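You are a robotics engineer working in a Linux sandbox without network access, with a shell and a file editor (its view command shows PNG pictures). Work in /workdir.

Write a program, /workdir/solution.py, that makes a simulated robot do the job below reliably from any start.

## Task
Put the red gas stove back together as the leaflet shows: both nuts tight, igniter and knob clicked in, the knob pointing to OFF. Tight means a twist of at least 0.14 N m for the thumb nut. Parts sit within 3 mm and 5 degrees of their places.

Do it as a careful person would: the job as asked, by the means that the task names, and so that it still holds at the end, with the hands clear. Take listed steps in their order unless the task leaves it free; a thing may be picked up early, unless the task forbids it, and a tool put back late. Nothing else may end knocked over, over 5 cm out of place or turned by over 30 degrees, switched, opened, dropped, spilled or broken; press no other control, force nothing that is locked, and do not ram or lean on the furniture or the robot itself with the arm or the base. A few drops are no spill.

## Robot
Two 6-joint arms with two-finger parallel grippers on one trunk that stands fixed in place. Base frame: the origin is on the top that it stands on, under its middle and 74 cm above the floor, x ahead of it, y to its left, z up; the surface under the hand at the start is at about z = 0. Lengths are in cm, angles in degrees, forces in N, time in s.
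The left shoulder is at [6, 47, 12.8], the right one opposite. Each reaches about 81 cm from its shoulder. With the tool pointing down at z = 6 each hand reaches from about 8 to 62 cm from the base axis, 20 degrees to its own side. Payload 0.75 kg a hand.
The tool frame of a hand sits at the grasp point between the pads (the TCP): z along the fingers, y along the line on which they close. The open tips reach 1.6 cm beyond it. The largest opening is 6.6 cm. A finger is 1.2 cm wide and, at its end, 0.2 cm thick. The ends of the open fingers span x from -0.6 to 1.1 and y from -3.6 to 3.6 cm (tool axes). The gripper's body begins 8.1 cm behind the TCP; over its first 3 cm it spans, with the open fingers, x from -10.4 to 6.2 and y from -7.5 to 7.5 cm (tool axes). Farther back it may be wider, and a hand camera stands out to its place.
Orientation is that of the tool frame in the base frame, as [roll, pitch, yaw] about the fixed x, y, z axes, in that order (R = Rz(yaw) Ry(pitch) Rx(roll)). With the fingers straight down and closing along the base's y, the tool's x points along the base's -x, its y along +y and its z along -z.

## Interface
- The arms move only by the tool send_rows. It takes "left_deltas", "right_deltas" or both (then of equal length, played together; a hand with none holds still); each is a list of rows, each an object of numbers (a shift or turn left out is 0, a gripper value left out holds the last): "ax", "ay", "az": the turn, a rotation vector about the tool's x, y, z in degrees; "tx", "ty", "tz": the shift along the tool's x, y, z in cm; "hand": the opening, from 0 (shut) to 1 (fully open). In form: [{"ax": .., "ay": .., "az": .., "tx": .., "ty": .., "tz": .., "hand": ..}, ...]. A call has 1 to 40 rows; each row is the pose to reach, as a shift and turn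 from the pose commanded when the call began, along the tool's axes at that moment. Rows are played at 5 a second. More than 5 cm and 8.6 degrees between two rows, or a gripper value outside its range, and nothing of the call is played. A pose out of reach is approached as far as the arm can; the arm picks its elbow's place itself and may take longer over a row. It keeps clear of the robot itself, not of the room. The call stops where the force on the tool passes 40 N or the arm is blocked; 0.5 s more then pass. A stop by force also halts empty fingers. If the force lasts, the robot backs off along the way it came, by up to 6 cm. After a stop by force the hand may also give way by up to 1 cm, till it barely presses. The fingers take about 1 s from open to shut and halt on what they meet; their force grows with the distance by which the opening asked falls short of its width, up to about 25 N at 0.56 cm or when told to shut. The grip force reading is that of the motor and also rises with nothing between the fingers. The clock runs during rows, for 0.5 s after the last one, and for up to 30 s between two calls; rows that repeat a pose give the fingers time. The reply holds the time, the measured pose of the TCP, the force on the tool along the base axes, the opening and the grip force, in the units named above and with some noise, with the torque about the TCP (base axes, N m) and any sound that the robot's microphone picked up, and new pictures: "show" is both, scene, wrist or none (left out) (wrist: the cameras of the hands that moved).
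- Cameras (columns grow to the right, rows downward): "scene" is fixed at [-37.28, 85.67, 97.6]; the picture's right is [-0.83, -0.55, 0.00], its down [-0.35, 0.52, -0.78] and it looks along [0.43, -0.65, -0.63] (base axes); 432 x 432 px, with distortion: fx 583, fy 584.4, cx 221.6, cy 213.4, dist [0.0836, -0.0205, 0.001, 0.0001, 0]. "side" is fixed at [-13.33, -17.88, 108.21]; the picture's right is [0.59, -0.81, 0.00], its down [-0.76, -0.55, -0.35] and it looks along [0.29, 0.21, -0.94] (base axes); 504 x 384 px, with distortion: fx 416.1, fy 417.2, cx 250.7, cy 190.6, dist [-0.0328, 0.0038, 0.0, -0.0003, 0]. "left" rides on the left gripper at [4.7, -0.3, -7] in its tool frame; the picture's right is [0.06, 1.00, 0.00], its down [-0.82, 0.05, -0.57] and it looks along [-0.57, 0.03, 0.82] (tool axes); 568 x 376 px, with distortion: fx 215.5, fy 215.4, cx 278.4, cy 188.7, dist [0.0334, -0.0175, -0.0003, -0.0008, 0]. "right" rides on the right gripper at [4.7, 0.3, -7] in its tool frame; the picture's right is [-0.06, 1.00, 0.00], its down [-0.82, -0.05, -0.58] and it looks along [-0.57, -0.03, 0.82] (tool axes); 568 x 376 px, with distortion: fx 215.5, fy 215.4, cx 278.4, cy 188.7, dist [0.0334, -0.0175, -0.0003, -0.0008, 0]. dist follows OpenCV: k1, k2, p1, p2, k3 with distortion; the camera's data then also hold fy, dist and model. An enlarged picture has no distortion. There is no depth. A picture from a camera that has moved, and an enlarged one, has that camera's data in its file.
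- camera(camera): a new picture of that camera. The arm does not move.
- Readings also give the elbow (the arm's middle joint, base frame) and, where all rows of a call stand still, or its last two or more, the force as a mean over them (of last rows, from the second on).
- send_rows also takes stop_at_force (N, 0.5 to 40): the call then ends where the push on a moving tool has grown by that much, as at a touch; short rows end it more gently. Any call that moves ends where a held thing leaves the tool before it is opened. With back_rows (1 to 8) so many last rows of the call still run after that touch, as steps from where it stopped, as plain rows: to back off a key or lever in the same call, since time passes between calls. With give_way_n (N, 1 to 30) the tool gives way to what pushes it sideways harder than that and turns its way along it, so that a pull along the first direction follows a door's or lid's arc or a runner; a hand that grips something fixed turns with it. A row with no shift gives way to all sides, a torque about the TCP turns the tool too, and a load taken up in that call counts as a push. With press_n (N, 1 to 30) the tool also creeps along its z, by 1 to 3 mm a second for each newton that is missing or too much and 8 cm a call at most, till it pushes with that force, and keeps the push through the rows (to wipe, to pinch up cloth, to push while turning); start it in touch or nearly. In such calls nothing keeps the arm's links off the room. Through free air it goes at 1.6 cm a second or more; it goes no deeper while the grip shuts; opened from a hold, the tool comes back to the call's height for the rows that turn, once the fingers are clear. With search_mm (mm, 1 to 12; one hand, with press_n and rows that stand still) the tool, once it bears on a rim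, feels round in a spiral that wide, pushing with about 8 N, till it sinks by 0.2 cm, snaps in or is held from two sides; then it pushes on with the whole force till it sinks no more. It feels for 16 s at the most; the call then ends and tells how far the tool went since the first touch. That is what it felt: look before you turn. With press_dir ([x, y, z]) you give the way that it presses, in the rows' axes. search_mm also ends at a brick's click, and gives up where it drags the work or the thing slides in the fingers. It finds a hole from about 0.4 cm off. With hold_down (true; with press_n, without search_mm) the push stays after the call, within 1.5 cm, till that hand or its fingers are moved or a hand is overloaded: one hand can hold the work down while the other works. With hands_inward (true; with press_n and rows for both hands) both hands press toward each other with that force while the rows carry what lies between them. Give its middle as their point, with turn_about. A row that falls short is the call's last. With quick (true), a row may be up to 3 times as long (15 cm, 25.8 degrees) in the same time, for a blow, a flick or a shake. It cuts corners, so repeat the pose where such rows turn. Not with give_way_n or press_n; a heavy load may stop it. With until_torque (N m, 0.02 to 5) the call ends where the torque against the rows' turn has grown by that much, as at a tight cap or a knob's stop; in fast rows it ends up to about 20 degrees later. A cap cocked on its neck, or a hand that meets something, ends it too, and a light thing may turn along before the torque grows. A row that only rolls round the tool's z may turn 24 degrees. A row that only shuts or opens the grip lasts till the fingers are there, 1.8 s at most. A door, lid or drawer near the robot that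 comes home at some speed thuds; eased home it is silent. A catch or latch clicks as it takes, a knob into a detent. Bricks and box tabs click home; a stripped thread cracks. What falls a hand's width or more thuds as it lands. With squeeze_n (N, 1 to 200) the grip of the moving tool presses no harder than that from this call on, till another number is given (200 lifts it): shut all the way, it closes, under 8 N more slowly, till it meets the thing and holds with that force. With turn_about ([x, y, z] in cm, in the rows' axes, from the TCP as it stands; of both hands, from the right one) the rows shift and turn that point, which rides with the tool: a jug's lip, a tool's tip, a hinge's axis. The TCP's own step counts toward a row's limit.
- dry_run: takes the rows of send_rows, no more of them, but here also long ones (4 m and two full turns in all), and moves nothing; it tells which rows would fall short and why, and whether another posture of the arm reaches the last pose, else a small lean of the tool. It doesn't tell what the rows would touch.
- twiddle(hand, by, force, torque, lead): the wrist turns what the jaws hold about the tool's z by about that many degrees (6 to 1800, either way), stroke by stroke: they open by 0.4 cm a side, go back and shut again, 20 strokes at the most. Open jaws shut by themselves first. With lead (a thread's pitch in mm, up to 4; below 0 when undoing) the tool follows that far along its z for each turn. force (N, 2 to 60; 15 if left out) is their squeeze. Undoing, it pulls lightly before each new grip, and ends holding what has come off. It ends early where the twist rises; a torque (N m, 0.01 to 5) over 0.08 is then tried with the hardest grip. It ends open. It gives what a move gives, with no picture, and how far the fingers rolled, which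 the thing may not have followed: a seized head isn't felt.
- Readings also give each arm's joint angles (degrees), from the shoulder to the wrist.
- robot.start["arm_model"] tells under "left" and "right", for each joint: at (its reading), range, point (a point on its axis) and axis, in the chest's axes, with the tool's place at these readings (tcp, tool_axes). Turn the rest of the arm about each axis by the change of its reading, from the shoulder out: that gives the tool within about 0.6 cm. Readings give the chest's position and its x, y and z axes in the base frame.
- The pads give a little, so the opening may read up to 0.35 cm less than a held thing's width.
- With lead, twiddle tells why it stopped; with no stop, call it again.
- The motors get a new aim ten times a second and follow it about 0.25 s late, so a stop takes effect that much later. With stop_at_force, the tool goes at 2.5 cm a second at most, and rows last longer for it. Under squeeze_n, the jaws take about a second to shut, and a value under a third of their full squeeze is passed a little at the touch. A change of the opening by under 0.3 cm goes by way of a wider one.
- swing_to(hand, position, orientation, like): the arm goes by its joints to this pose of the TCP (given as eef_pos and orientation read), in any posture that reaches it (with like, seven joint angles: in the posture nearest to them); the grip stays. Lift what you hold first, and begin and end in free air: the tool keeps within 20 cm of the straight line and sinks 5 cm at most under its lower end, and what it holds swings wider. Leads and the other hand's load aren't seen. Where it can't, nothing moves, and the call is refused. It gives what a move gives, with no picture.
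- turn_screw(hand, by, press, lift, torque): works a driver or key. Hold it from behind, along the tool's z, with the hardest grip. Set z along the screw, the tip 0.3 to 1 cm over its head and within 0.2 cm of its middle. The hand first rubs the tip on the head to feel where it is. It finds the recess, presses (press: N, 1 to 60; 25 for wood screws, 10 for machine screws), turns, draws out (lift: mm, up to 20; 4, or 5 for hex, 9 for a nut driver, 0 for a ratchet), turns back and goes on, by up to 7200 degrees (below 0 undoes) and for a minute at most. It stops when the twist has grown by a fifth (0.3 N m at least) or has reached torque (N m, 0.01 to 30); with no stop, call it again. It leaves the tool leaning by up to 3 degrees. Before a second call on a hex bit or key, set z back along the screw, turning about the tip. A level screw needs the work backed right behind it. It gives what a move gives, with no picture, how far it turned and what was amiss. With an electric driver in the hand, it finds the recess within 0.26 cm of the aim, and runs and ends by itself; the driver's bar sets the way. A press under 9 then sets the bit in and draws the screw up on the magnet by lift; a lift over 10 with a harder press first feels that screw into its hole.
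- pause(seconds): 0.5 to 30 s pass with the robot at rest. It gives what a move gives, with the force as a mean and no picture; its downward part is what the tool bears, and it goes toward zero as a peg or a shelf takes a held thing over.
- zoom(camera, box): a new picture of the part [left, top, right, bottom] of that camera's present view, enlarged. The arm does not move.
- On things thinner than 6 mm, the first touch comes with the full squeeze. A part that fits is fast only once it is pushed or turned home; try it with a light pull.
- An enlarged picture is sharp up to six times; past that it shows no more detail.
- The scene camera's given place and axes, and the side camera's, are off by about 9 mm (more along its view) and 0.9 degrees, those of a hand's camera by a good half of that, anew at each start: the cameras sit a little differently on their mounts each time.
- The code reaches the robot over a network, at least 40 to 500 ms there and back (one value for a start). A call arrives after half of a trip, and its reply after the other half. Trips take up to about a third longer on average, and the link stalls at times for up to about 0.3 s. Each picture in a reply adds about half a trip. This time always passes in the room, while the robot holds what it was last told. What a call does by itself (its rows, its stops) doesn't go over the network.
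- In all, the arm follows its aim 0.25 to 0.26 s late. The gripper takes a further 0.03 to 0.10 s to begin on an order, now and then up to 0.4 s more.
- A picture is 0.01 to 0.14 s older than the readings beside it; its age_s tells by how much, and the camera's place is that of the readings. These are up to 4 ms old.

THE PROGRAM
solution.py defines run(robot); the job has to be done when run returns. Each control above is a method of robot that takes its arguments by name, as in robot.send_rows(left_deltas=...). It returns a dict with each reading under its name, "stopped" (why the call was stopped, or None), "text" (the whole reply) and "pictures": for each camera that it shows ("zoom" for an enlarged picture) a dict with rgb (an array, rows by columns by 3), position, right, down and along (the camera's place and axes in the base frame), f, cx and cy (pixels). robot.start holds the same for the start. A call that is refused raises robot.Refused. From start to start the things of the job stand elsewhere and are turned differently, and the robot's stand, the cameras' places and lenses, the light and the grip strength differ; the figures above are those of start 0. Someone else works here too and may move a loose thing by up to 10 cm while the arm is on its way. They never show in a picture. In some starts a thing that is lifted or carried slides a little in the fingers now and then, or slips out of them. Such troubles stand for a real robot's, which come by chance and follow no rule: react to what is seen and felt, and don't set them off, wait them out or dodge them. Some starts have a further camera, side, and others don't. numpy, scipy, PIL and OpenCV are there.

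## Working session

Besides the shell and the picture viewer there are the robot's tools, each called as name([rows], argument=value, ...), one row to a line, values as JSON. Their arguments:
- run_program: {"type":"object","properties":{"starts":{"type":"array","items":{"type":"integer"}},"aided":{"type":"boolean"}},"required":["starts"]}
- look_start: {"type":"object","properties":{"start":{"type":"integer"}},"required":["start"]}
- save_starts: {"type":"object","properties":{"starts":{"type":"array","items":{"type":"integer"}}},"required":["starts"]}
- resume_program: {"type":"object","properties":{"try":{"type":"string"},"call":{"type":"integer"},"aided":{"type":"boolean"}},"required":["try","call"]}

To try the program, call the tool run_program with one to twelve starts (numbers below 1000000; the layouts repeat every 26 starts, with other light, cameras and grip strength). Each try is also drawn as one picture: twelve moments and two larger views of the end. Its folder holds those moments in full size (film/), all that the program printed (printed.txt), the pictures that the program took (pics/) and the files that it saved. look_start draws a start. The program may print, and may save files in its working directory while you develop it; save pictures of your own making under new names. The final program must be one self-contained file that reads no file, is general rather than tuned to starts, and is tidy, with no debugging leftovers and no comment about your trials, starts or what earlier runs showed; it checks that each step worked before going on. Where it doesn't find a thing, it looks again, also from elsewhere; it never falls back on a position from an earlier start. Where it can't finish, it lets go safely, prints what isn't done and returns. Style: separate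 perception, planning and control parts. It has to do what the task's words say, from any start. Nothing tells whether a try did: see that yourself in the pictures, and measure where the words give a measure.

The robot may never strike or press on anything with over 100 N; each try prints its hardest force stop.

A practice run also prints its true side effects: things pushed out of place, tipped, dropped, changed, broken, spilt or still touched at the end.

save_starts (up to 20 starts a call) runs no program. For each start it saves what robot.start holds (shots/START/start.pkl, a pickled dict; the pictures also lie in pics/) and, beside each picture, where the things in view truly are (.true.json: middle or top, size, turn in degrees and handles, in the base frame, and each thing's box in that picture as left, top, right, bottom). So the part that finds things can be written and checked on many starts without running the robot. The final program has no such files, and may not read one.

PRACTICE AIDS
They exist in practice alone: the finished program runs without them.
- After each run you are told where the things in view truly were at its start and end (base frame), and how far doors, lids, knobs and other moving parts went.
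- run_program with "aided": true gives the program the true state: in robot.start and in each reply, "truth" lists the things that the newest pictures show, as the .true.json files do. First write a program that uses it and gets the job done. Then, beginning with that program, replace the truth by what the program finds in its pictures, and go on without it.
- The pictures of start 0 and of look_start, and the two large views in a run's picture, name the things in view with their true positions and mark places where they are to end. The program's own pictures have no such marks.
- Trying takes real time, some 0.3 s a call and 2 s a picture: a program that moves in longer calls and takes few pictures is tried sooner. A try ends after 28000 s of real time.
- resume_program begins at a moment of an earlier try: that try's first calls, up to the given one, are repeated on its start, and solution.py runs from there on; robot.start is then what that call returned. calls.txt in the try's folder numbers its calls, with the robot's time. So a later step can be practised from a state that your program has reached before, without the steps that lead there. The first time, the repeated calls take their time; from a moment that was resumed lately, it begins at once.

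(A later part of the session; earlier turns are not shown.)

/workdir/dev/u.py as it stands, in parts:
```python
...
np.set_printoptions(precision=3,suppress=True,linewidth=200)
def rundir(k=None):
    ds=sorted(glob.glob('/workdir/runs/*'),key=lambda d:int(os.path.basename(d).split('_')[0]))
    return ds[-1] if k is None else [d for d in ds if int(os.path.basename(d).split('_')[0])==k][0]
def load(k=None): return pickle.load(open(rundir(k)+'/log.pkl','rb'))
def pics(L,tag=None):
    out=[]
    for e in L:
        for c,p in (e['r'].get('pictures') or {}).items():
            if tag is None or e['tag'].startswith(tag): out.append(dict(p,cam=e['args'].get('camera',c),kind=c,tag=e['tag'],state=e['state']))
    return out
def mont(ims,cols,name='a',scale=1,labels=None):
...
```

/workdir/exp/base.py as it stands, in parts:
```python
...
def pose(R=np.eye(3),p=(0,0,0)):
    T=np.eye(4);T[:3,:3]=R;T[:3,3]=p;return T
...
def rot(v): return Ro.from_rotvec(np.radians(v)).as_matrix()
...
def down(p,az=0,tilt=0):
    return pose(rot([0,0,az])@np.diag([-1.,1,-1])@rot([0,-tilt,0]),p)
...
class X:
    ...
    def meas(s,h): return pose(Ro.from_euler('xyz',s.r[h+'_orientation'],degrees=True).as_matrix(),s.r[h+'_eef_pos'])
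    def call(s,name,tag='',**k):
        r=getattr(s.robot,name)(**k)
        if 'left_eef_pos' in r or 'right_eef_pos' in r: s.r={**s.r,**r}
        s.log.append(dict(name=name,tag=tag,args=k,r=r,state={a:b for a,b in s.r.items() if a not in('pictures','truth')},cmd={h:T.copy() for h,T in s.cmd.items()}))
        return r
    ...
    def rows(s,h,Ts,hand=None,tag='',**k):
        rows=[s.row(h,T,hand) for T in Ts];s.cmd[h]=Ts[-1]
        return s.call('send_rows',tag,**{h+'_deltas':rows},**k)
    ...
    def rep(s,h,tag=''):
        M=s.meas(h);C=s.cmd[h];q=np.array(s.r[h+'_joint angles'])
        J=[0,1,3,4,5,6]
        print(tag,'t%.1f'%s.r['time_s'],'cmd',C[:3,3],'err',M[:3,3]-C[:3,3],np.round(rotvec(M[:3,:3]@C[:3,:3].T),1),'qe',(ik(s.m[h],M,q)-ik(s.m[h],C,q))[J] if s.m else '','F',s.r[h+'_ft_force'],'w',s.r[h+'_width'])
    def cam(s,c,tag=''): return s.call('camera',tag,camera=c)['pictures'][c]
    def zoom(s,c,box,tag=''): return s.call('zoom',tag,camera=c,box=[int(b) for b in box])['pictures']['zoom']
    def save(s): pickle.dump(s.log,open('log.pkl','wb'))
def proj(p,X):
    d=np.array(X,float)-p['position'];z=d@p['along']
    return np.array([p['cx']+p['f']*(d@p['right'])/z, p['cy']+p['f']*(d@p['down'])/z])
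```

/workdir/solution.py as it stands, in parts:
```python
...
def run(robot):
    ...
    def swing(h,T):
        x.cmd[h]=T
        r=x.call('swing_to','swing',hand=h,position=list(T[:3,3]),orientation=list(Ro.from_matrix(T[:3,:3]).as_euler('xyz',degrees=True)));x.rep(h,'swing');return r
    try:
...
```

View /workdir/view/a.png

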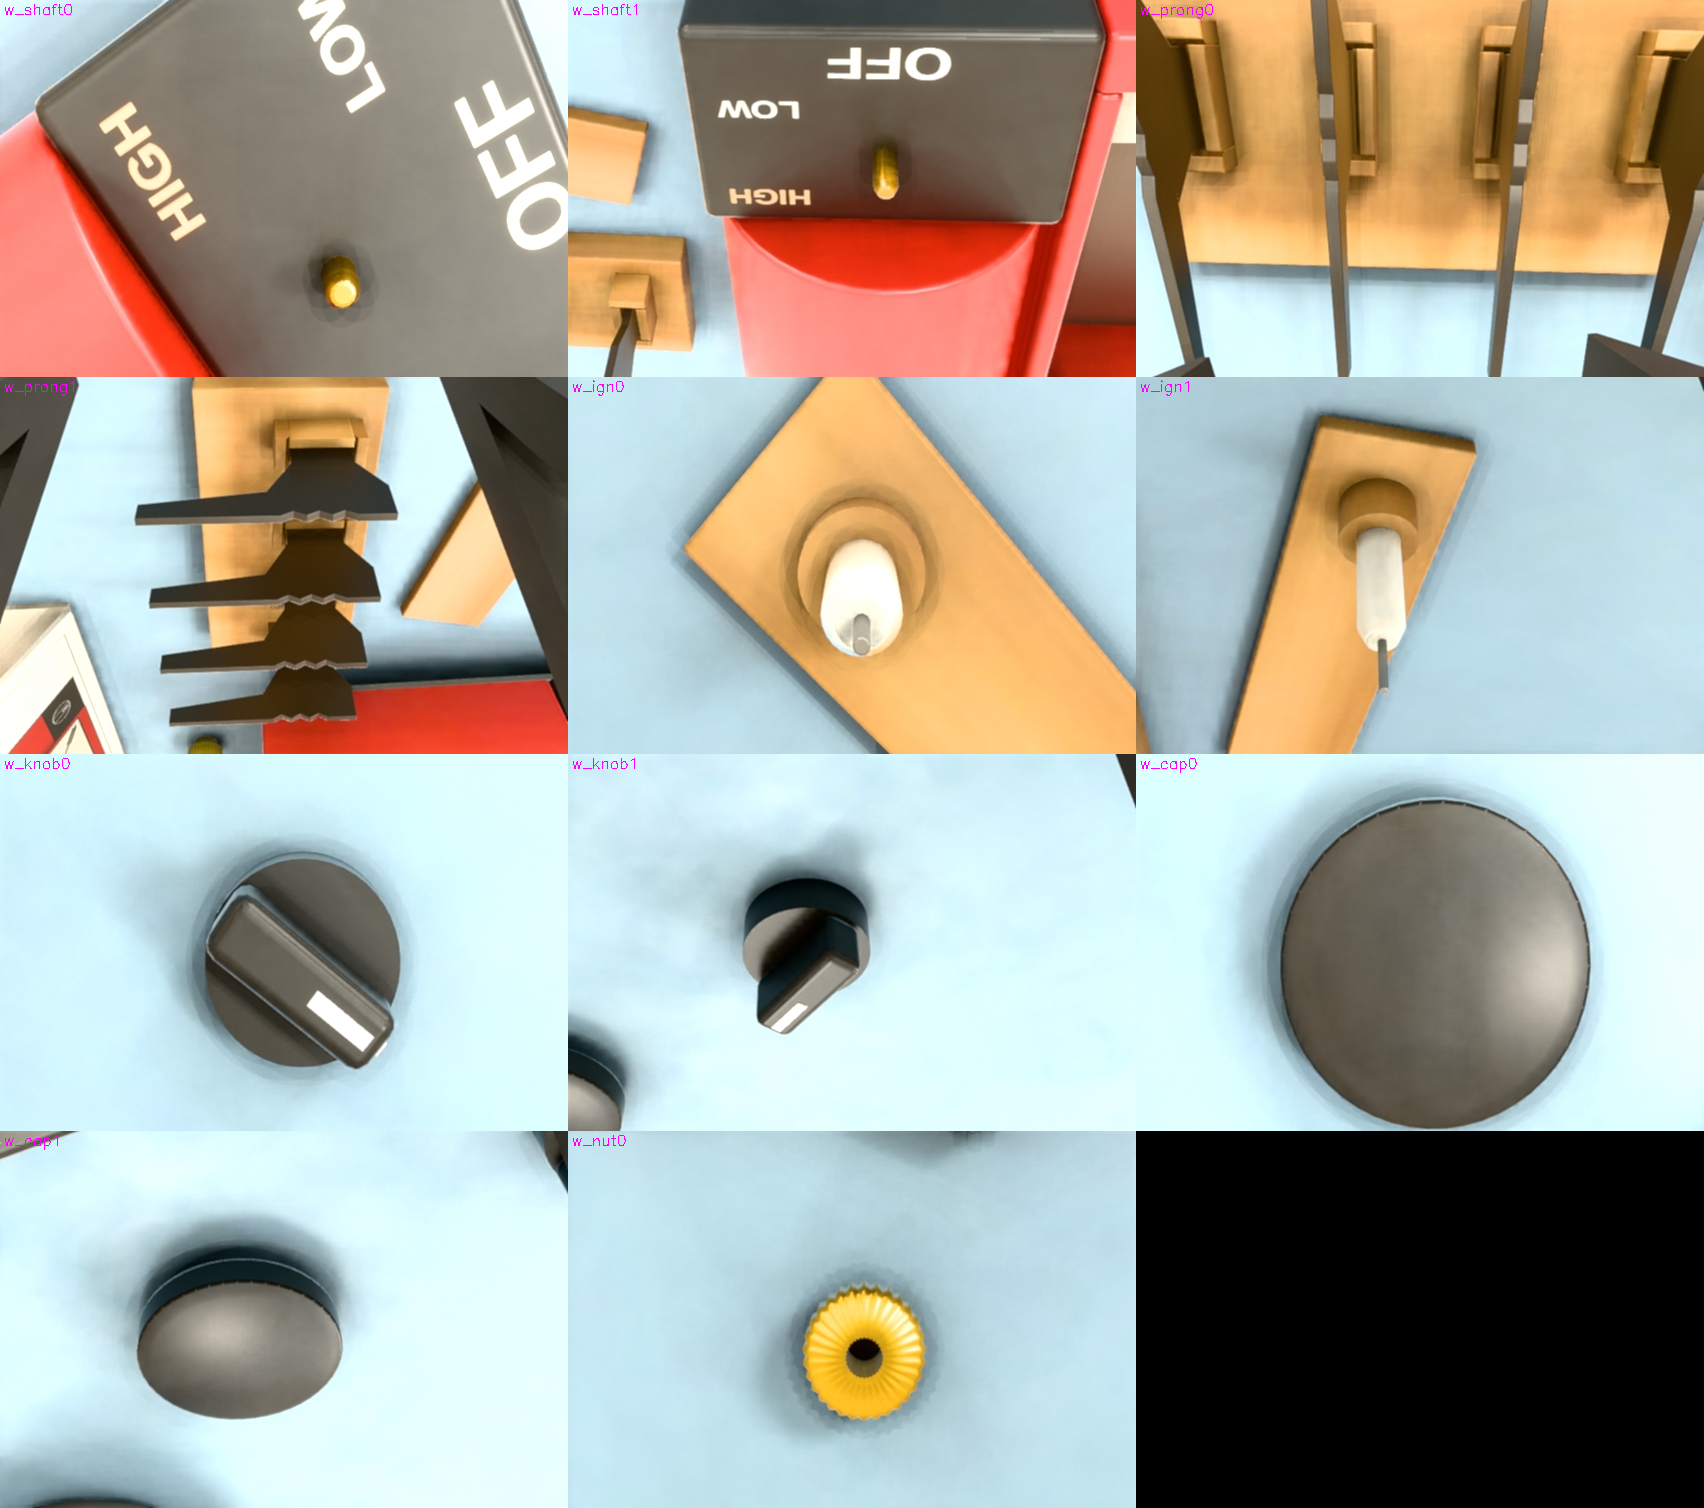

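View /workdir/view/b.png

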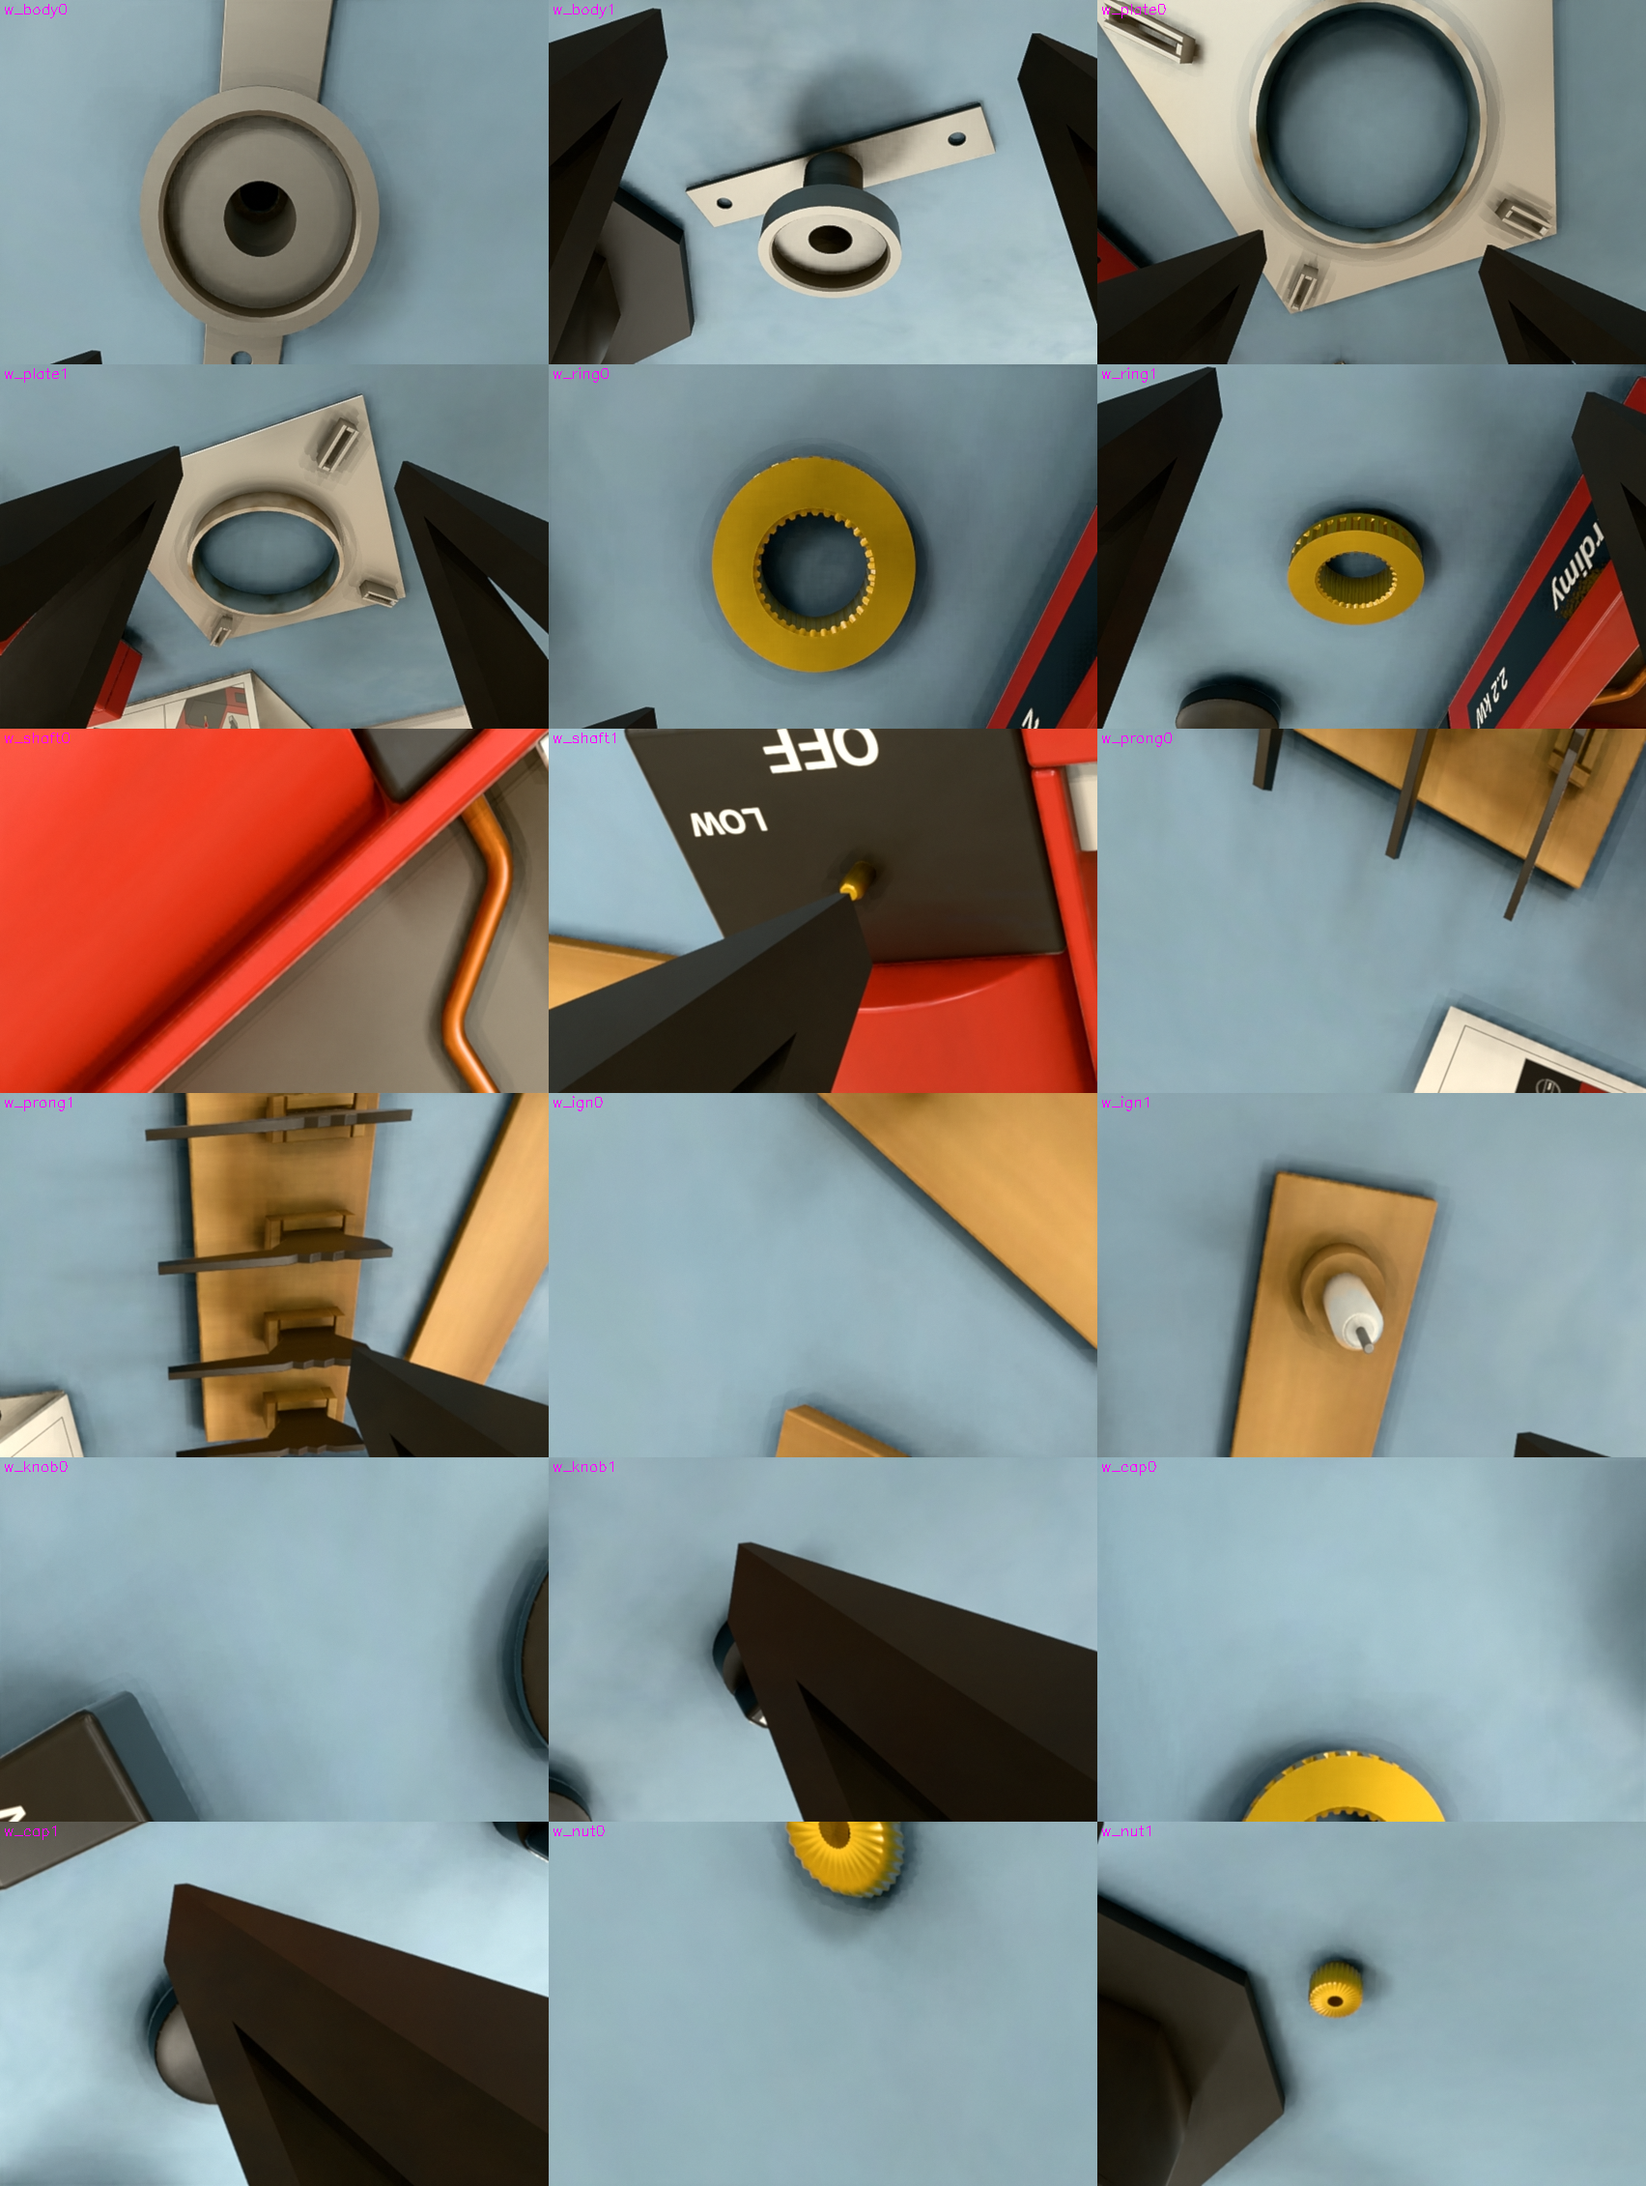

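View /workdir/view/c.png

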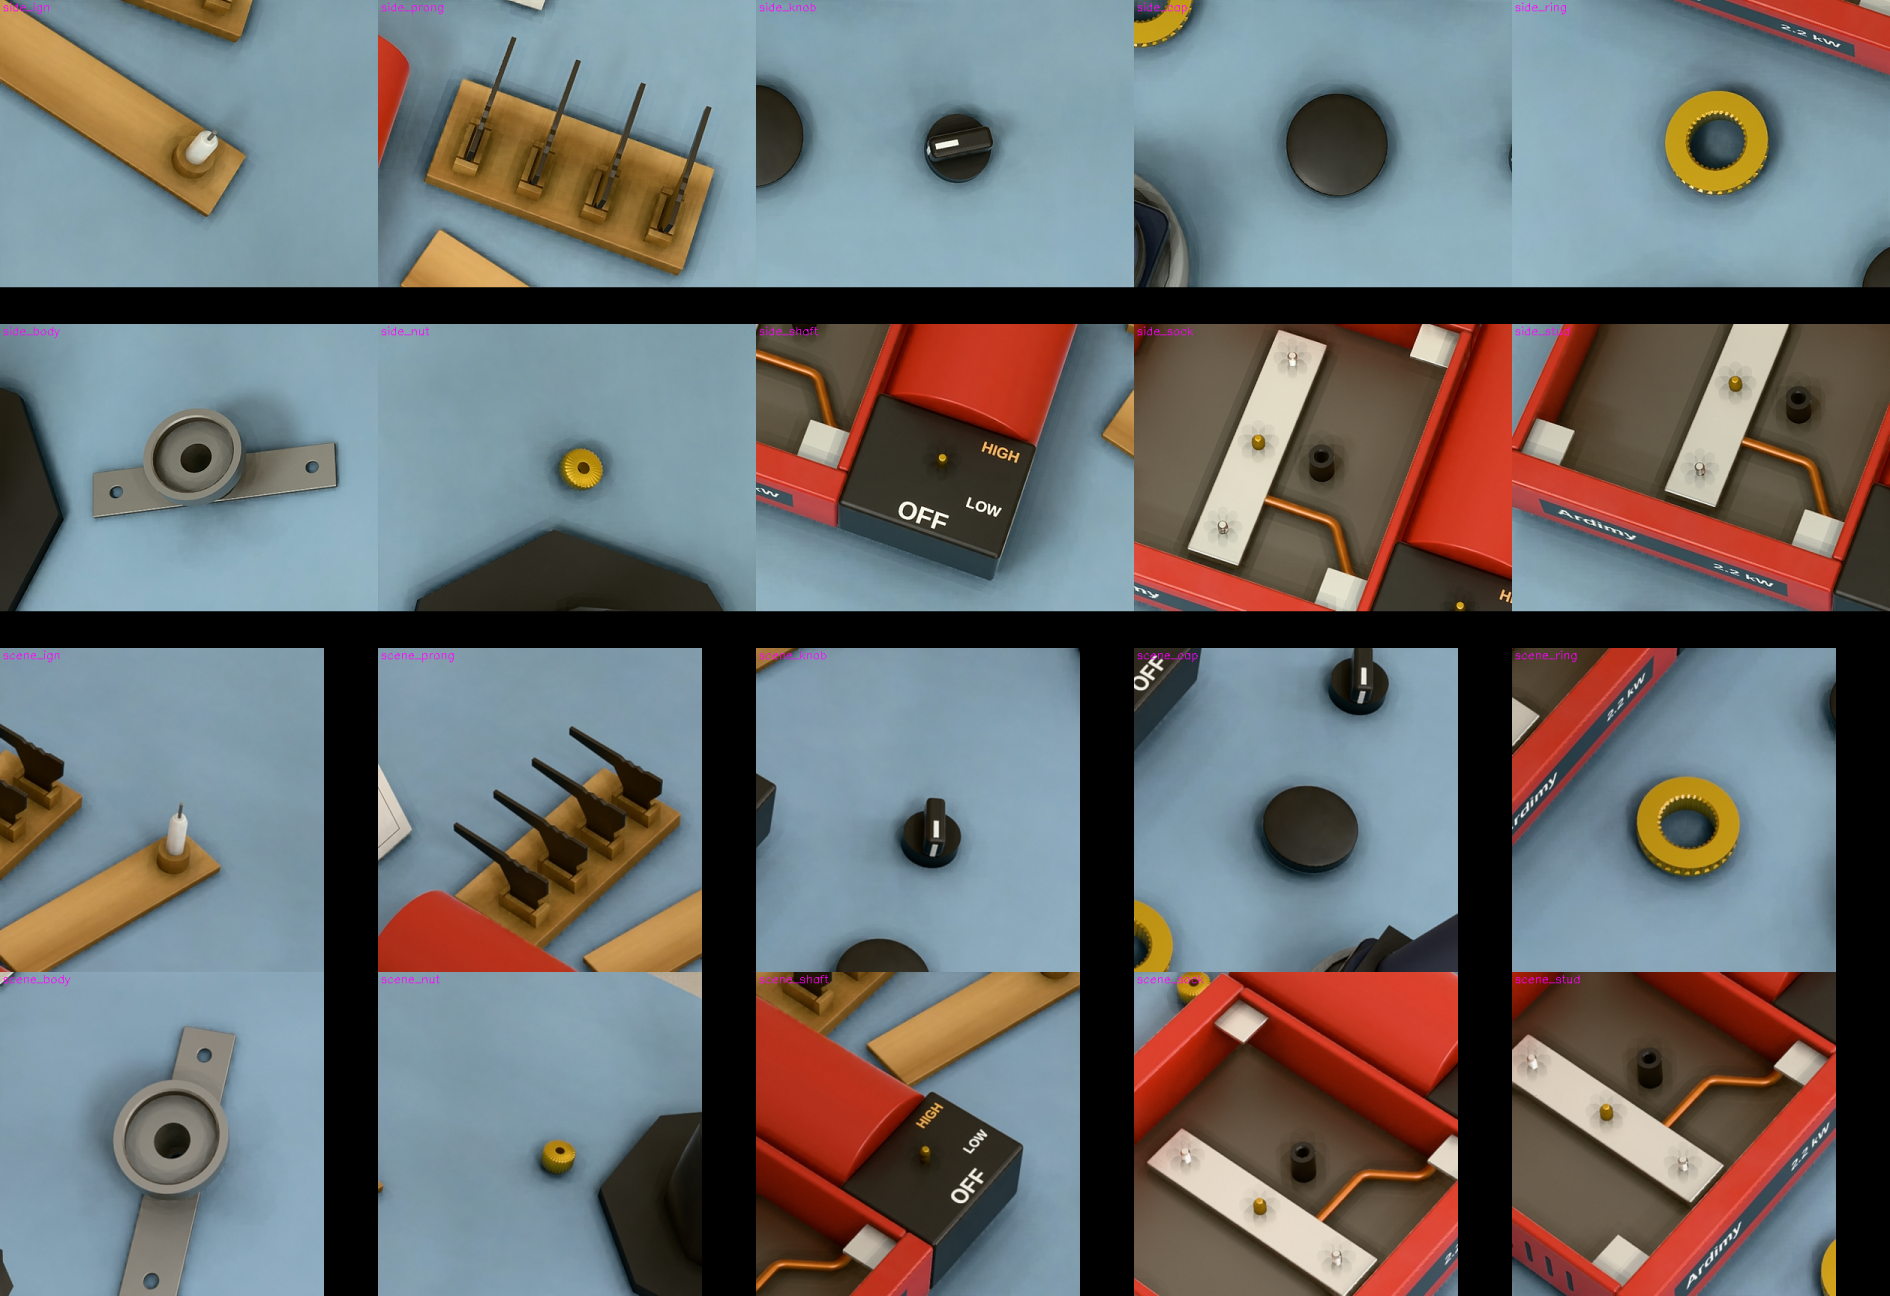

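```bash
cd /workdir; cat > exp/e4.py <<'E'
def run(robot):
    x=X(robot)
    for h in('left','right'): x.cmd[h]=pose(np.diag([-1.,1,-1]),x.cmd[h][:3,3])
    def swing(h,T):
        x.cmd[h]=T
        r=x.call('swing_to','swing',hand=h,position=list(T[:3,3]),orientation=list(Ro.from_matrix(T[:3,:3]).as_euler('xyz',degrees=True)));x.rep(h,'swing');return r
    def zat(c,P,z,tag):
        p=robot.start['pictures'][c]
        u=proj(p,P);H,W=p['rgb'].shape[:2];w,hh=W/z,H/z
        l=np.clip(u[0]-w/2,0,W-w);t=np.clip(u[1]-hh/2,0,H-hh)
        x.zoom(c,[l,t,l+w,t+hh],tag)
    try:
        swing('left',down((30,55,14),0));swing('right',down((36,-55,14),0))
        for h in('left','right'):
            for o in (1,.66,.33,.12,0):
                r=x.rows(h,[x.cmd[h]]*6,hand=o);print(o,r[h+'_width'],r[h+'_grasp_force'])
                x.cam(h,'f_%s_%.2f'%(h,o))
                if o in(.33,0): x.zoom(h,[189,100,189+189,100+125],'fz_%s_%.2f'%(h,o))
        h='left'
        x.rows(h,[x.cmd[h]]*6,hand=.4)
        for k,roll in enumerate((0,45,90,180-10)):
            T=down((48,32,28),-20,70)@pose(rot([0,0,roll]));swing(h,T)
            P=(x.meas(h)@[0,0,-4,1])[:3]
            for c in('side','scene'): zat(c,P,5,'o_%s_%d'%(c,k))
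    finally: x.save()
E
cat exp/base.py exp/e4.py > solution.py
```

```text
(no output)
```

run_program(starts=[8,34])

```text
start 8: the program ran to its end; ended at 38 s after 39 calls; force stops 0; side effects: none; picture: runs/008_start8/film.png
truly, at the start (base frame, cm): red stove case middle [33.0, 0.2, 4.3], turned -90.0 degrees; burner body middle [15.5, 29.5, 2.4], turned 28.0 degrees; drip plate middle [38.9, 30.2, 1.0], turned -6.0 degrees; flame ring middle [14.8, 3.3, 0.9], turned -76.0 degrees; burner cap middle [10.6, -10.0, 0.8], turned 152.0 degrees; pan prong middle [44.1, -19.5, 3.4], turned 177.0 degrees; pan prong middle [43.9, -23.5, 3.4], turned 177.0 degrees; pan prong middle [43.8, -27.5, 3.4], turned 177.0 degrees; pan prong middle [43.6, -31.5, 3.4], turned 177.0 degrees; igniter middle [30.8, -32.4, 3.6], turned -106.0 degrees; stove knob middle [13.9, -20.9, 1.4], turned -149.0 degrees; thumb nut middle [48.1, -6.2, 0.8], turned 138.0 degrees; thumb nut middle [19.9, -43.4, 0.8], turned -5.0 degrees; parts board middle [32.5, -26.7, 1.0], turned -106.0 degrees; prong rack middle [42.9, -25.5, 1.2], turned -93.0 degrees
truly, at the end (base frame, cm): red stove case middle [33.0, 0.2, 4.3], turned -90.0 degrees; burner body middle [15.5, 29.5, 2.4], turned 28.0 degrees; drip plate middle [38.9, 30.2, 1.0], turned -6.0 degrees; flame ring middle [14.8, 3.3, 0.9], turned -76.0 degrees; burner cap middle [10.6, -10.0, 0.8], turned 152.0 degrees; pan prong middle [44.1, -19.5, 3.4], turned 177.0 degrees; pan prong middle [43.9, -23.5, 3.4], turned 177.0 degrees; pan prong middle [43.8, -27.5, 3.4], turned 177.0 degrees; pan prong middle [43.6, -31.5, 3.4], turned 177.0 degrees; igniter middle [30.8, -32.4, 3.6], turned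 -106.0 degrees; stove knob middle [13.9, -20.9, 1.4], turned -149.0 degrees; thumb nut middle [48.1, -6.2, 0.8], turned 138.0 degrees; thumb nut middle [19.9, -43.4, 0.8], turned -5.0 degrees; parts board middle [32.5, -26.7, 1.0], turned -106.0 degrees; prong rack middle [42.9, -25.5, 1.2], turned -93.0 degrees; leaflet middle [62.9, 0.0, 13.3], turned -90.0 degrees
swing t1.8 cmd [30. 55. 14.] err [ 0.08  0.02 -0.55] [-0.5  1.6  0.1] qe [ 0.04  1.66 -0.37 -0.03  0.39  0.15] F [7.4, 2.1, 1.1] w 6.58
swing t3.4 cmd [ 36. -55.  14.] err [ 0.04  0.18 -0.86] [ 0.4  1.8 -0. ] qe [ 0.38  1.7  -0.12 -0.07  0.26  0.41] F [9.7, -1.8, 0.2] w 6.6
1 6.58 0.1
0.66 4.44 0.1
0.33 2.18 0.0
0.12 0.79 0.1
0 0.0 25.8
1 6.6 0.2
0.66 4.37 0.1
0.33 2.21 0.1
0.12 0.81 0.1
0 0.0 25.4
swing t31.7 cmd [48. 32. 28.] err [-0.22  0.21 -1.2 ] [0.5 1.7 0.2] qe [-0.14  0.26  0.99 -1.54  0.54  1.66] F [-6.3, 2.3, -3.3] w 2.61
swing t33.6 cmd [48. 32. 28.] err [-0.15  0.02 -0.9 ] [0.6 1.1 0.1] qe [ 0.15  0.3   0.74 -3.87  0.15  3.79] F [-4.7, 1.6, -1.3] w 2.61
swing t35.6 cmd [48. 32. 28.] err [-0.07  0.05 -0.82] [0.2 1.  0.6] qe [  0.36   0.36   0.65 -13.27  -0.04  13.66] F [-4.0, 0.9, 0.3] w 2.61
swing t37.9 cmd [48. 32. 28.] err [-0.15 -0.06 -0.86] [0.5 1.1 0.3] qe [  0.48   0.32   0.65 -11.8    0.17  11.99] F [-2.6, 0.4, -1.7] w 2.61

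start 34: the program ran to its end; ended at 37 s after 39 calls; force stops 0; side effects: none; picture: runs/008_start34/film.png
truly, at the start (base frame, cm): red stove case middle [33.0, 0.2, 4.3], turned -90.0 degrees; burner body middle [15.5, 29.5, 2.4], turned 28.0 degrees; drip plate middle [38.9, 30.2, 1.0], turned -6.0 degrees; flame ring middle [14.8, 3.3, 0.9], turned -76.0 degrees; burner cap middle [10.6, -10.0, 0.8], turned 152.0 degrees; pan prong middle [44.1, -19.5, 3.4], turned 177.0 degrees; pan prong middle [43.9, -23.5, 3.4], turned 177.0 degrees; pan prong middle [43.8, -27.5, 3.4], turned 177.0 degrees; pan prong middle [43.6, -31.5, 3.4], turned 177.0 degrees; igniter middle [30.8, -32.4, 3.6], turned -106.0 degrees; stove knob middle [13.9, -20.9, 1.4], turned -149.0 degrees; thumb nut middle [48.1, -6.2, 0.8], turned 138.0 degrees; thumb nut middle [19.9, -43.4, 0.8], turned -5.0 degrees; parts board middle [32.5, -26.7, 1.0], turned -106.0 degrees; prong rack middle [42.9, -25.5, 1.2], turned -93.0 degrees
truly, at the end (base frame, cm): red stove case middle [33.0, 0.2, 4.3], turned -90.0 degrees; burner body middle [15.5, 29.5, 2.4], turned 28.0 degrees; drip plate middle [38.9, 30.2, 1.0], turned -6.0 degrees; flame ring middle [14.8, 3.3, 0.9], turned -76.0 degrees; burner cap middle [10.6, -10.0, 0.8], turned 152.0 degrees; pan prong middle [44.1, -19.5, 3.4], turned 177.0 degrees; pan prong middle [43.9, -23.5, 3.4], turned 177.0 degrees; pan prong middle [43.8, -27.5, 3.4], turned 177.0 degrees; pan prong middle [43.6, -31.5, 3.4], turned 177.0 degrees; igniter middle [30.8, -32.4, 3.6], turned -106.0 degrees; stove knob middle [13.9, -20.9, 1.4], turned -149.0 degrees; thumb nut middle [48.1, -6.2, 0.8], turned 138.0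 degrees; thumb nut middle [19.9, -43.4, 0.8], turned -5.0 degrees; parts board middle [32.5, -26.7, 1.0], turned -106.0 degrees; prong rack middle [42.9, -25.5, 1.2], turned -93.0 degrees; leaflet middle [62.9, 0.0, 13.3], turned -90.0 degrees
swing t1.7 cmd [30. 55. 14.] err [ 0.08 -0.09 -0.46] [-0.4  1.3  0. ] qe [ 0.27  1.32 -0.24 -0.03  0.29  0.28] F [8.8, 1.6, 2.7] w 6.62
swing t3.1 cmd [ 36. -55.  14.] err [0.01 0.19 0.09] [0.1 0.  0. ] qe [ 0.28 -0.11 -0.06  0.1   0.2   0.25] F [-0.3, -1.0, 3.5] w 6.59
1 6.62 0.0
0.66 4.41 0.0
0.33 2.19 0.1
0.12 0.8 0.1
0 0.01 25.7
1 6.59 0.0
0.66 4.41 0.0
0.33 2.21 0.1
0.12 0.81 0.1
0 0.0 25.6
swing t30.7 cmd [48. 32. 28.] err [-0.22  0.21 -1.14] [0.3 1.7 0.2] qe [-0.17  0.22  0.98 -0.81  0.5   1.06] F [-6.5, 1.0, -2.4] w 2.58
swing t32.6 cmd [48. 32. 28.] err [-0.17  0.06 -0.86] [0.5 0.9 0.3] qe [ 0.23  0.2   0.86 -7.96 -0.05  8.02] F [-3.2, 0.7, -0.7] w 2.58
swing t34.5 cmd [48. 32. 28.] err [-0.17  0.07 -0.88] [0.5 1.1 0.2] qe [ 0.15  0.21  0.78 -5.83  0.17  5.84] F [-4.1, 1.5, -2.3] w 2.58
swing t36.8 cmd [48. 32. 28.] err [-0.18 -0.06 -0.78] [0.5 1.  0.2] qe [  0.45   0.22   0.64 -10.29   0.21  10.37] F [-6.0, 2.0, -3.1] w 2.58
```

```bash
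cd /workdir; ls -la --time-style=full-iso runs/*/printed.txt | tail -3
```

```text
-rw-r--r-- 1 agent agent 2691 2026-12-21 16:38:44.642519419 +0000 runs/007_start8/printed.txt
-rw-r--r-- 1 agent agent  949 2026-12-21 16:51:24.778551278 +0000 runs/008_start34/printed.txt
-rw-r--r-- 1 agent agent  957 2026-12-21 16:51:26.170551337 +0000 runs/008_start8/printed.txt
```

```bash
cd /workdir/dev; sed -i 's/^def rundir(k=None):/def rundir(k=None):\n    if isinstance(k,str): return glob.glob("\/workdir\/runs\/*"+k)[0]/' u.py; python3 -c "
from u import *
L=load('008_start8')
P=pics(L,'f_left')+pics(L,'fz_left')+pics(L,'fz_right')
mont([p['rgb'] for p in P],3,'a',labels=[p['tag'] for p in P])
P=pics(L,'o_')+pics(load('008_start34'),'o_')
mont([p['rgb'] for p in P],4,'b',labels=[p['tag'] for p in P],scale=.9)
"
```

```text
(no output)
```

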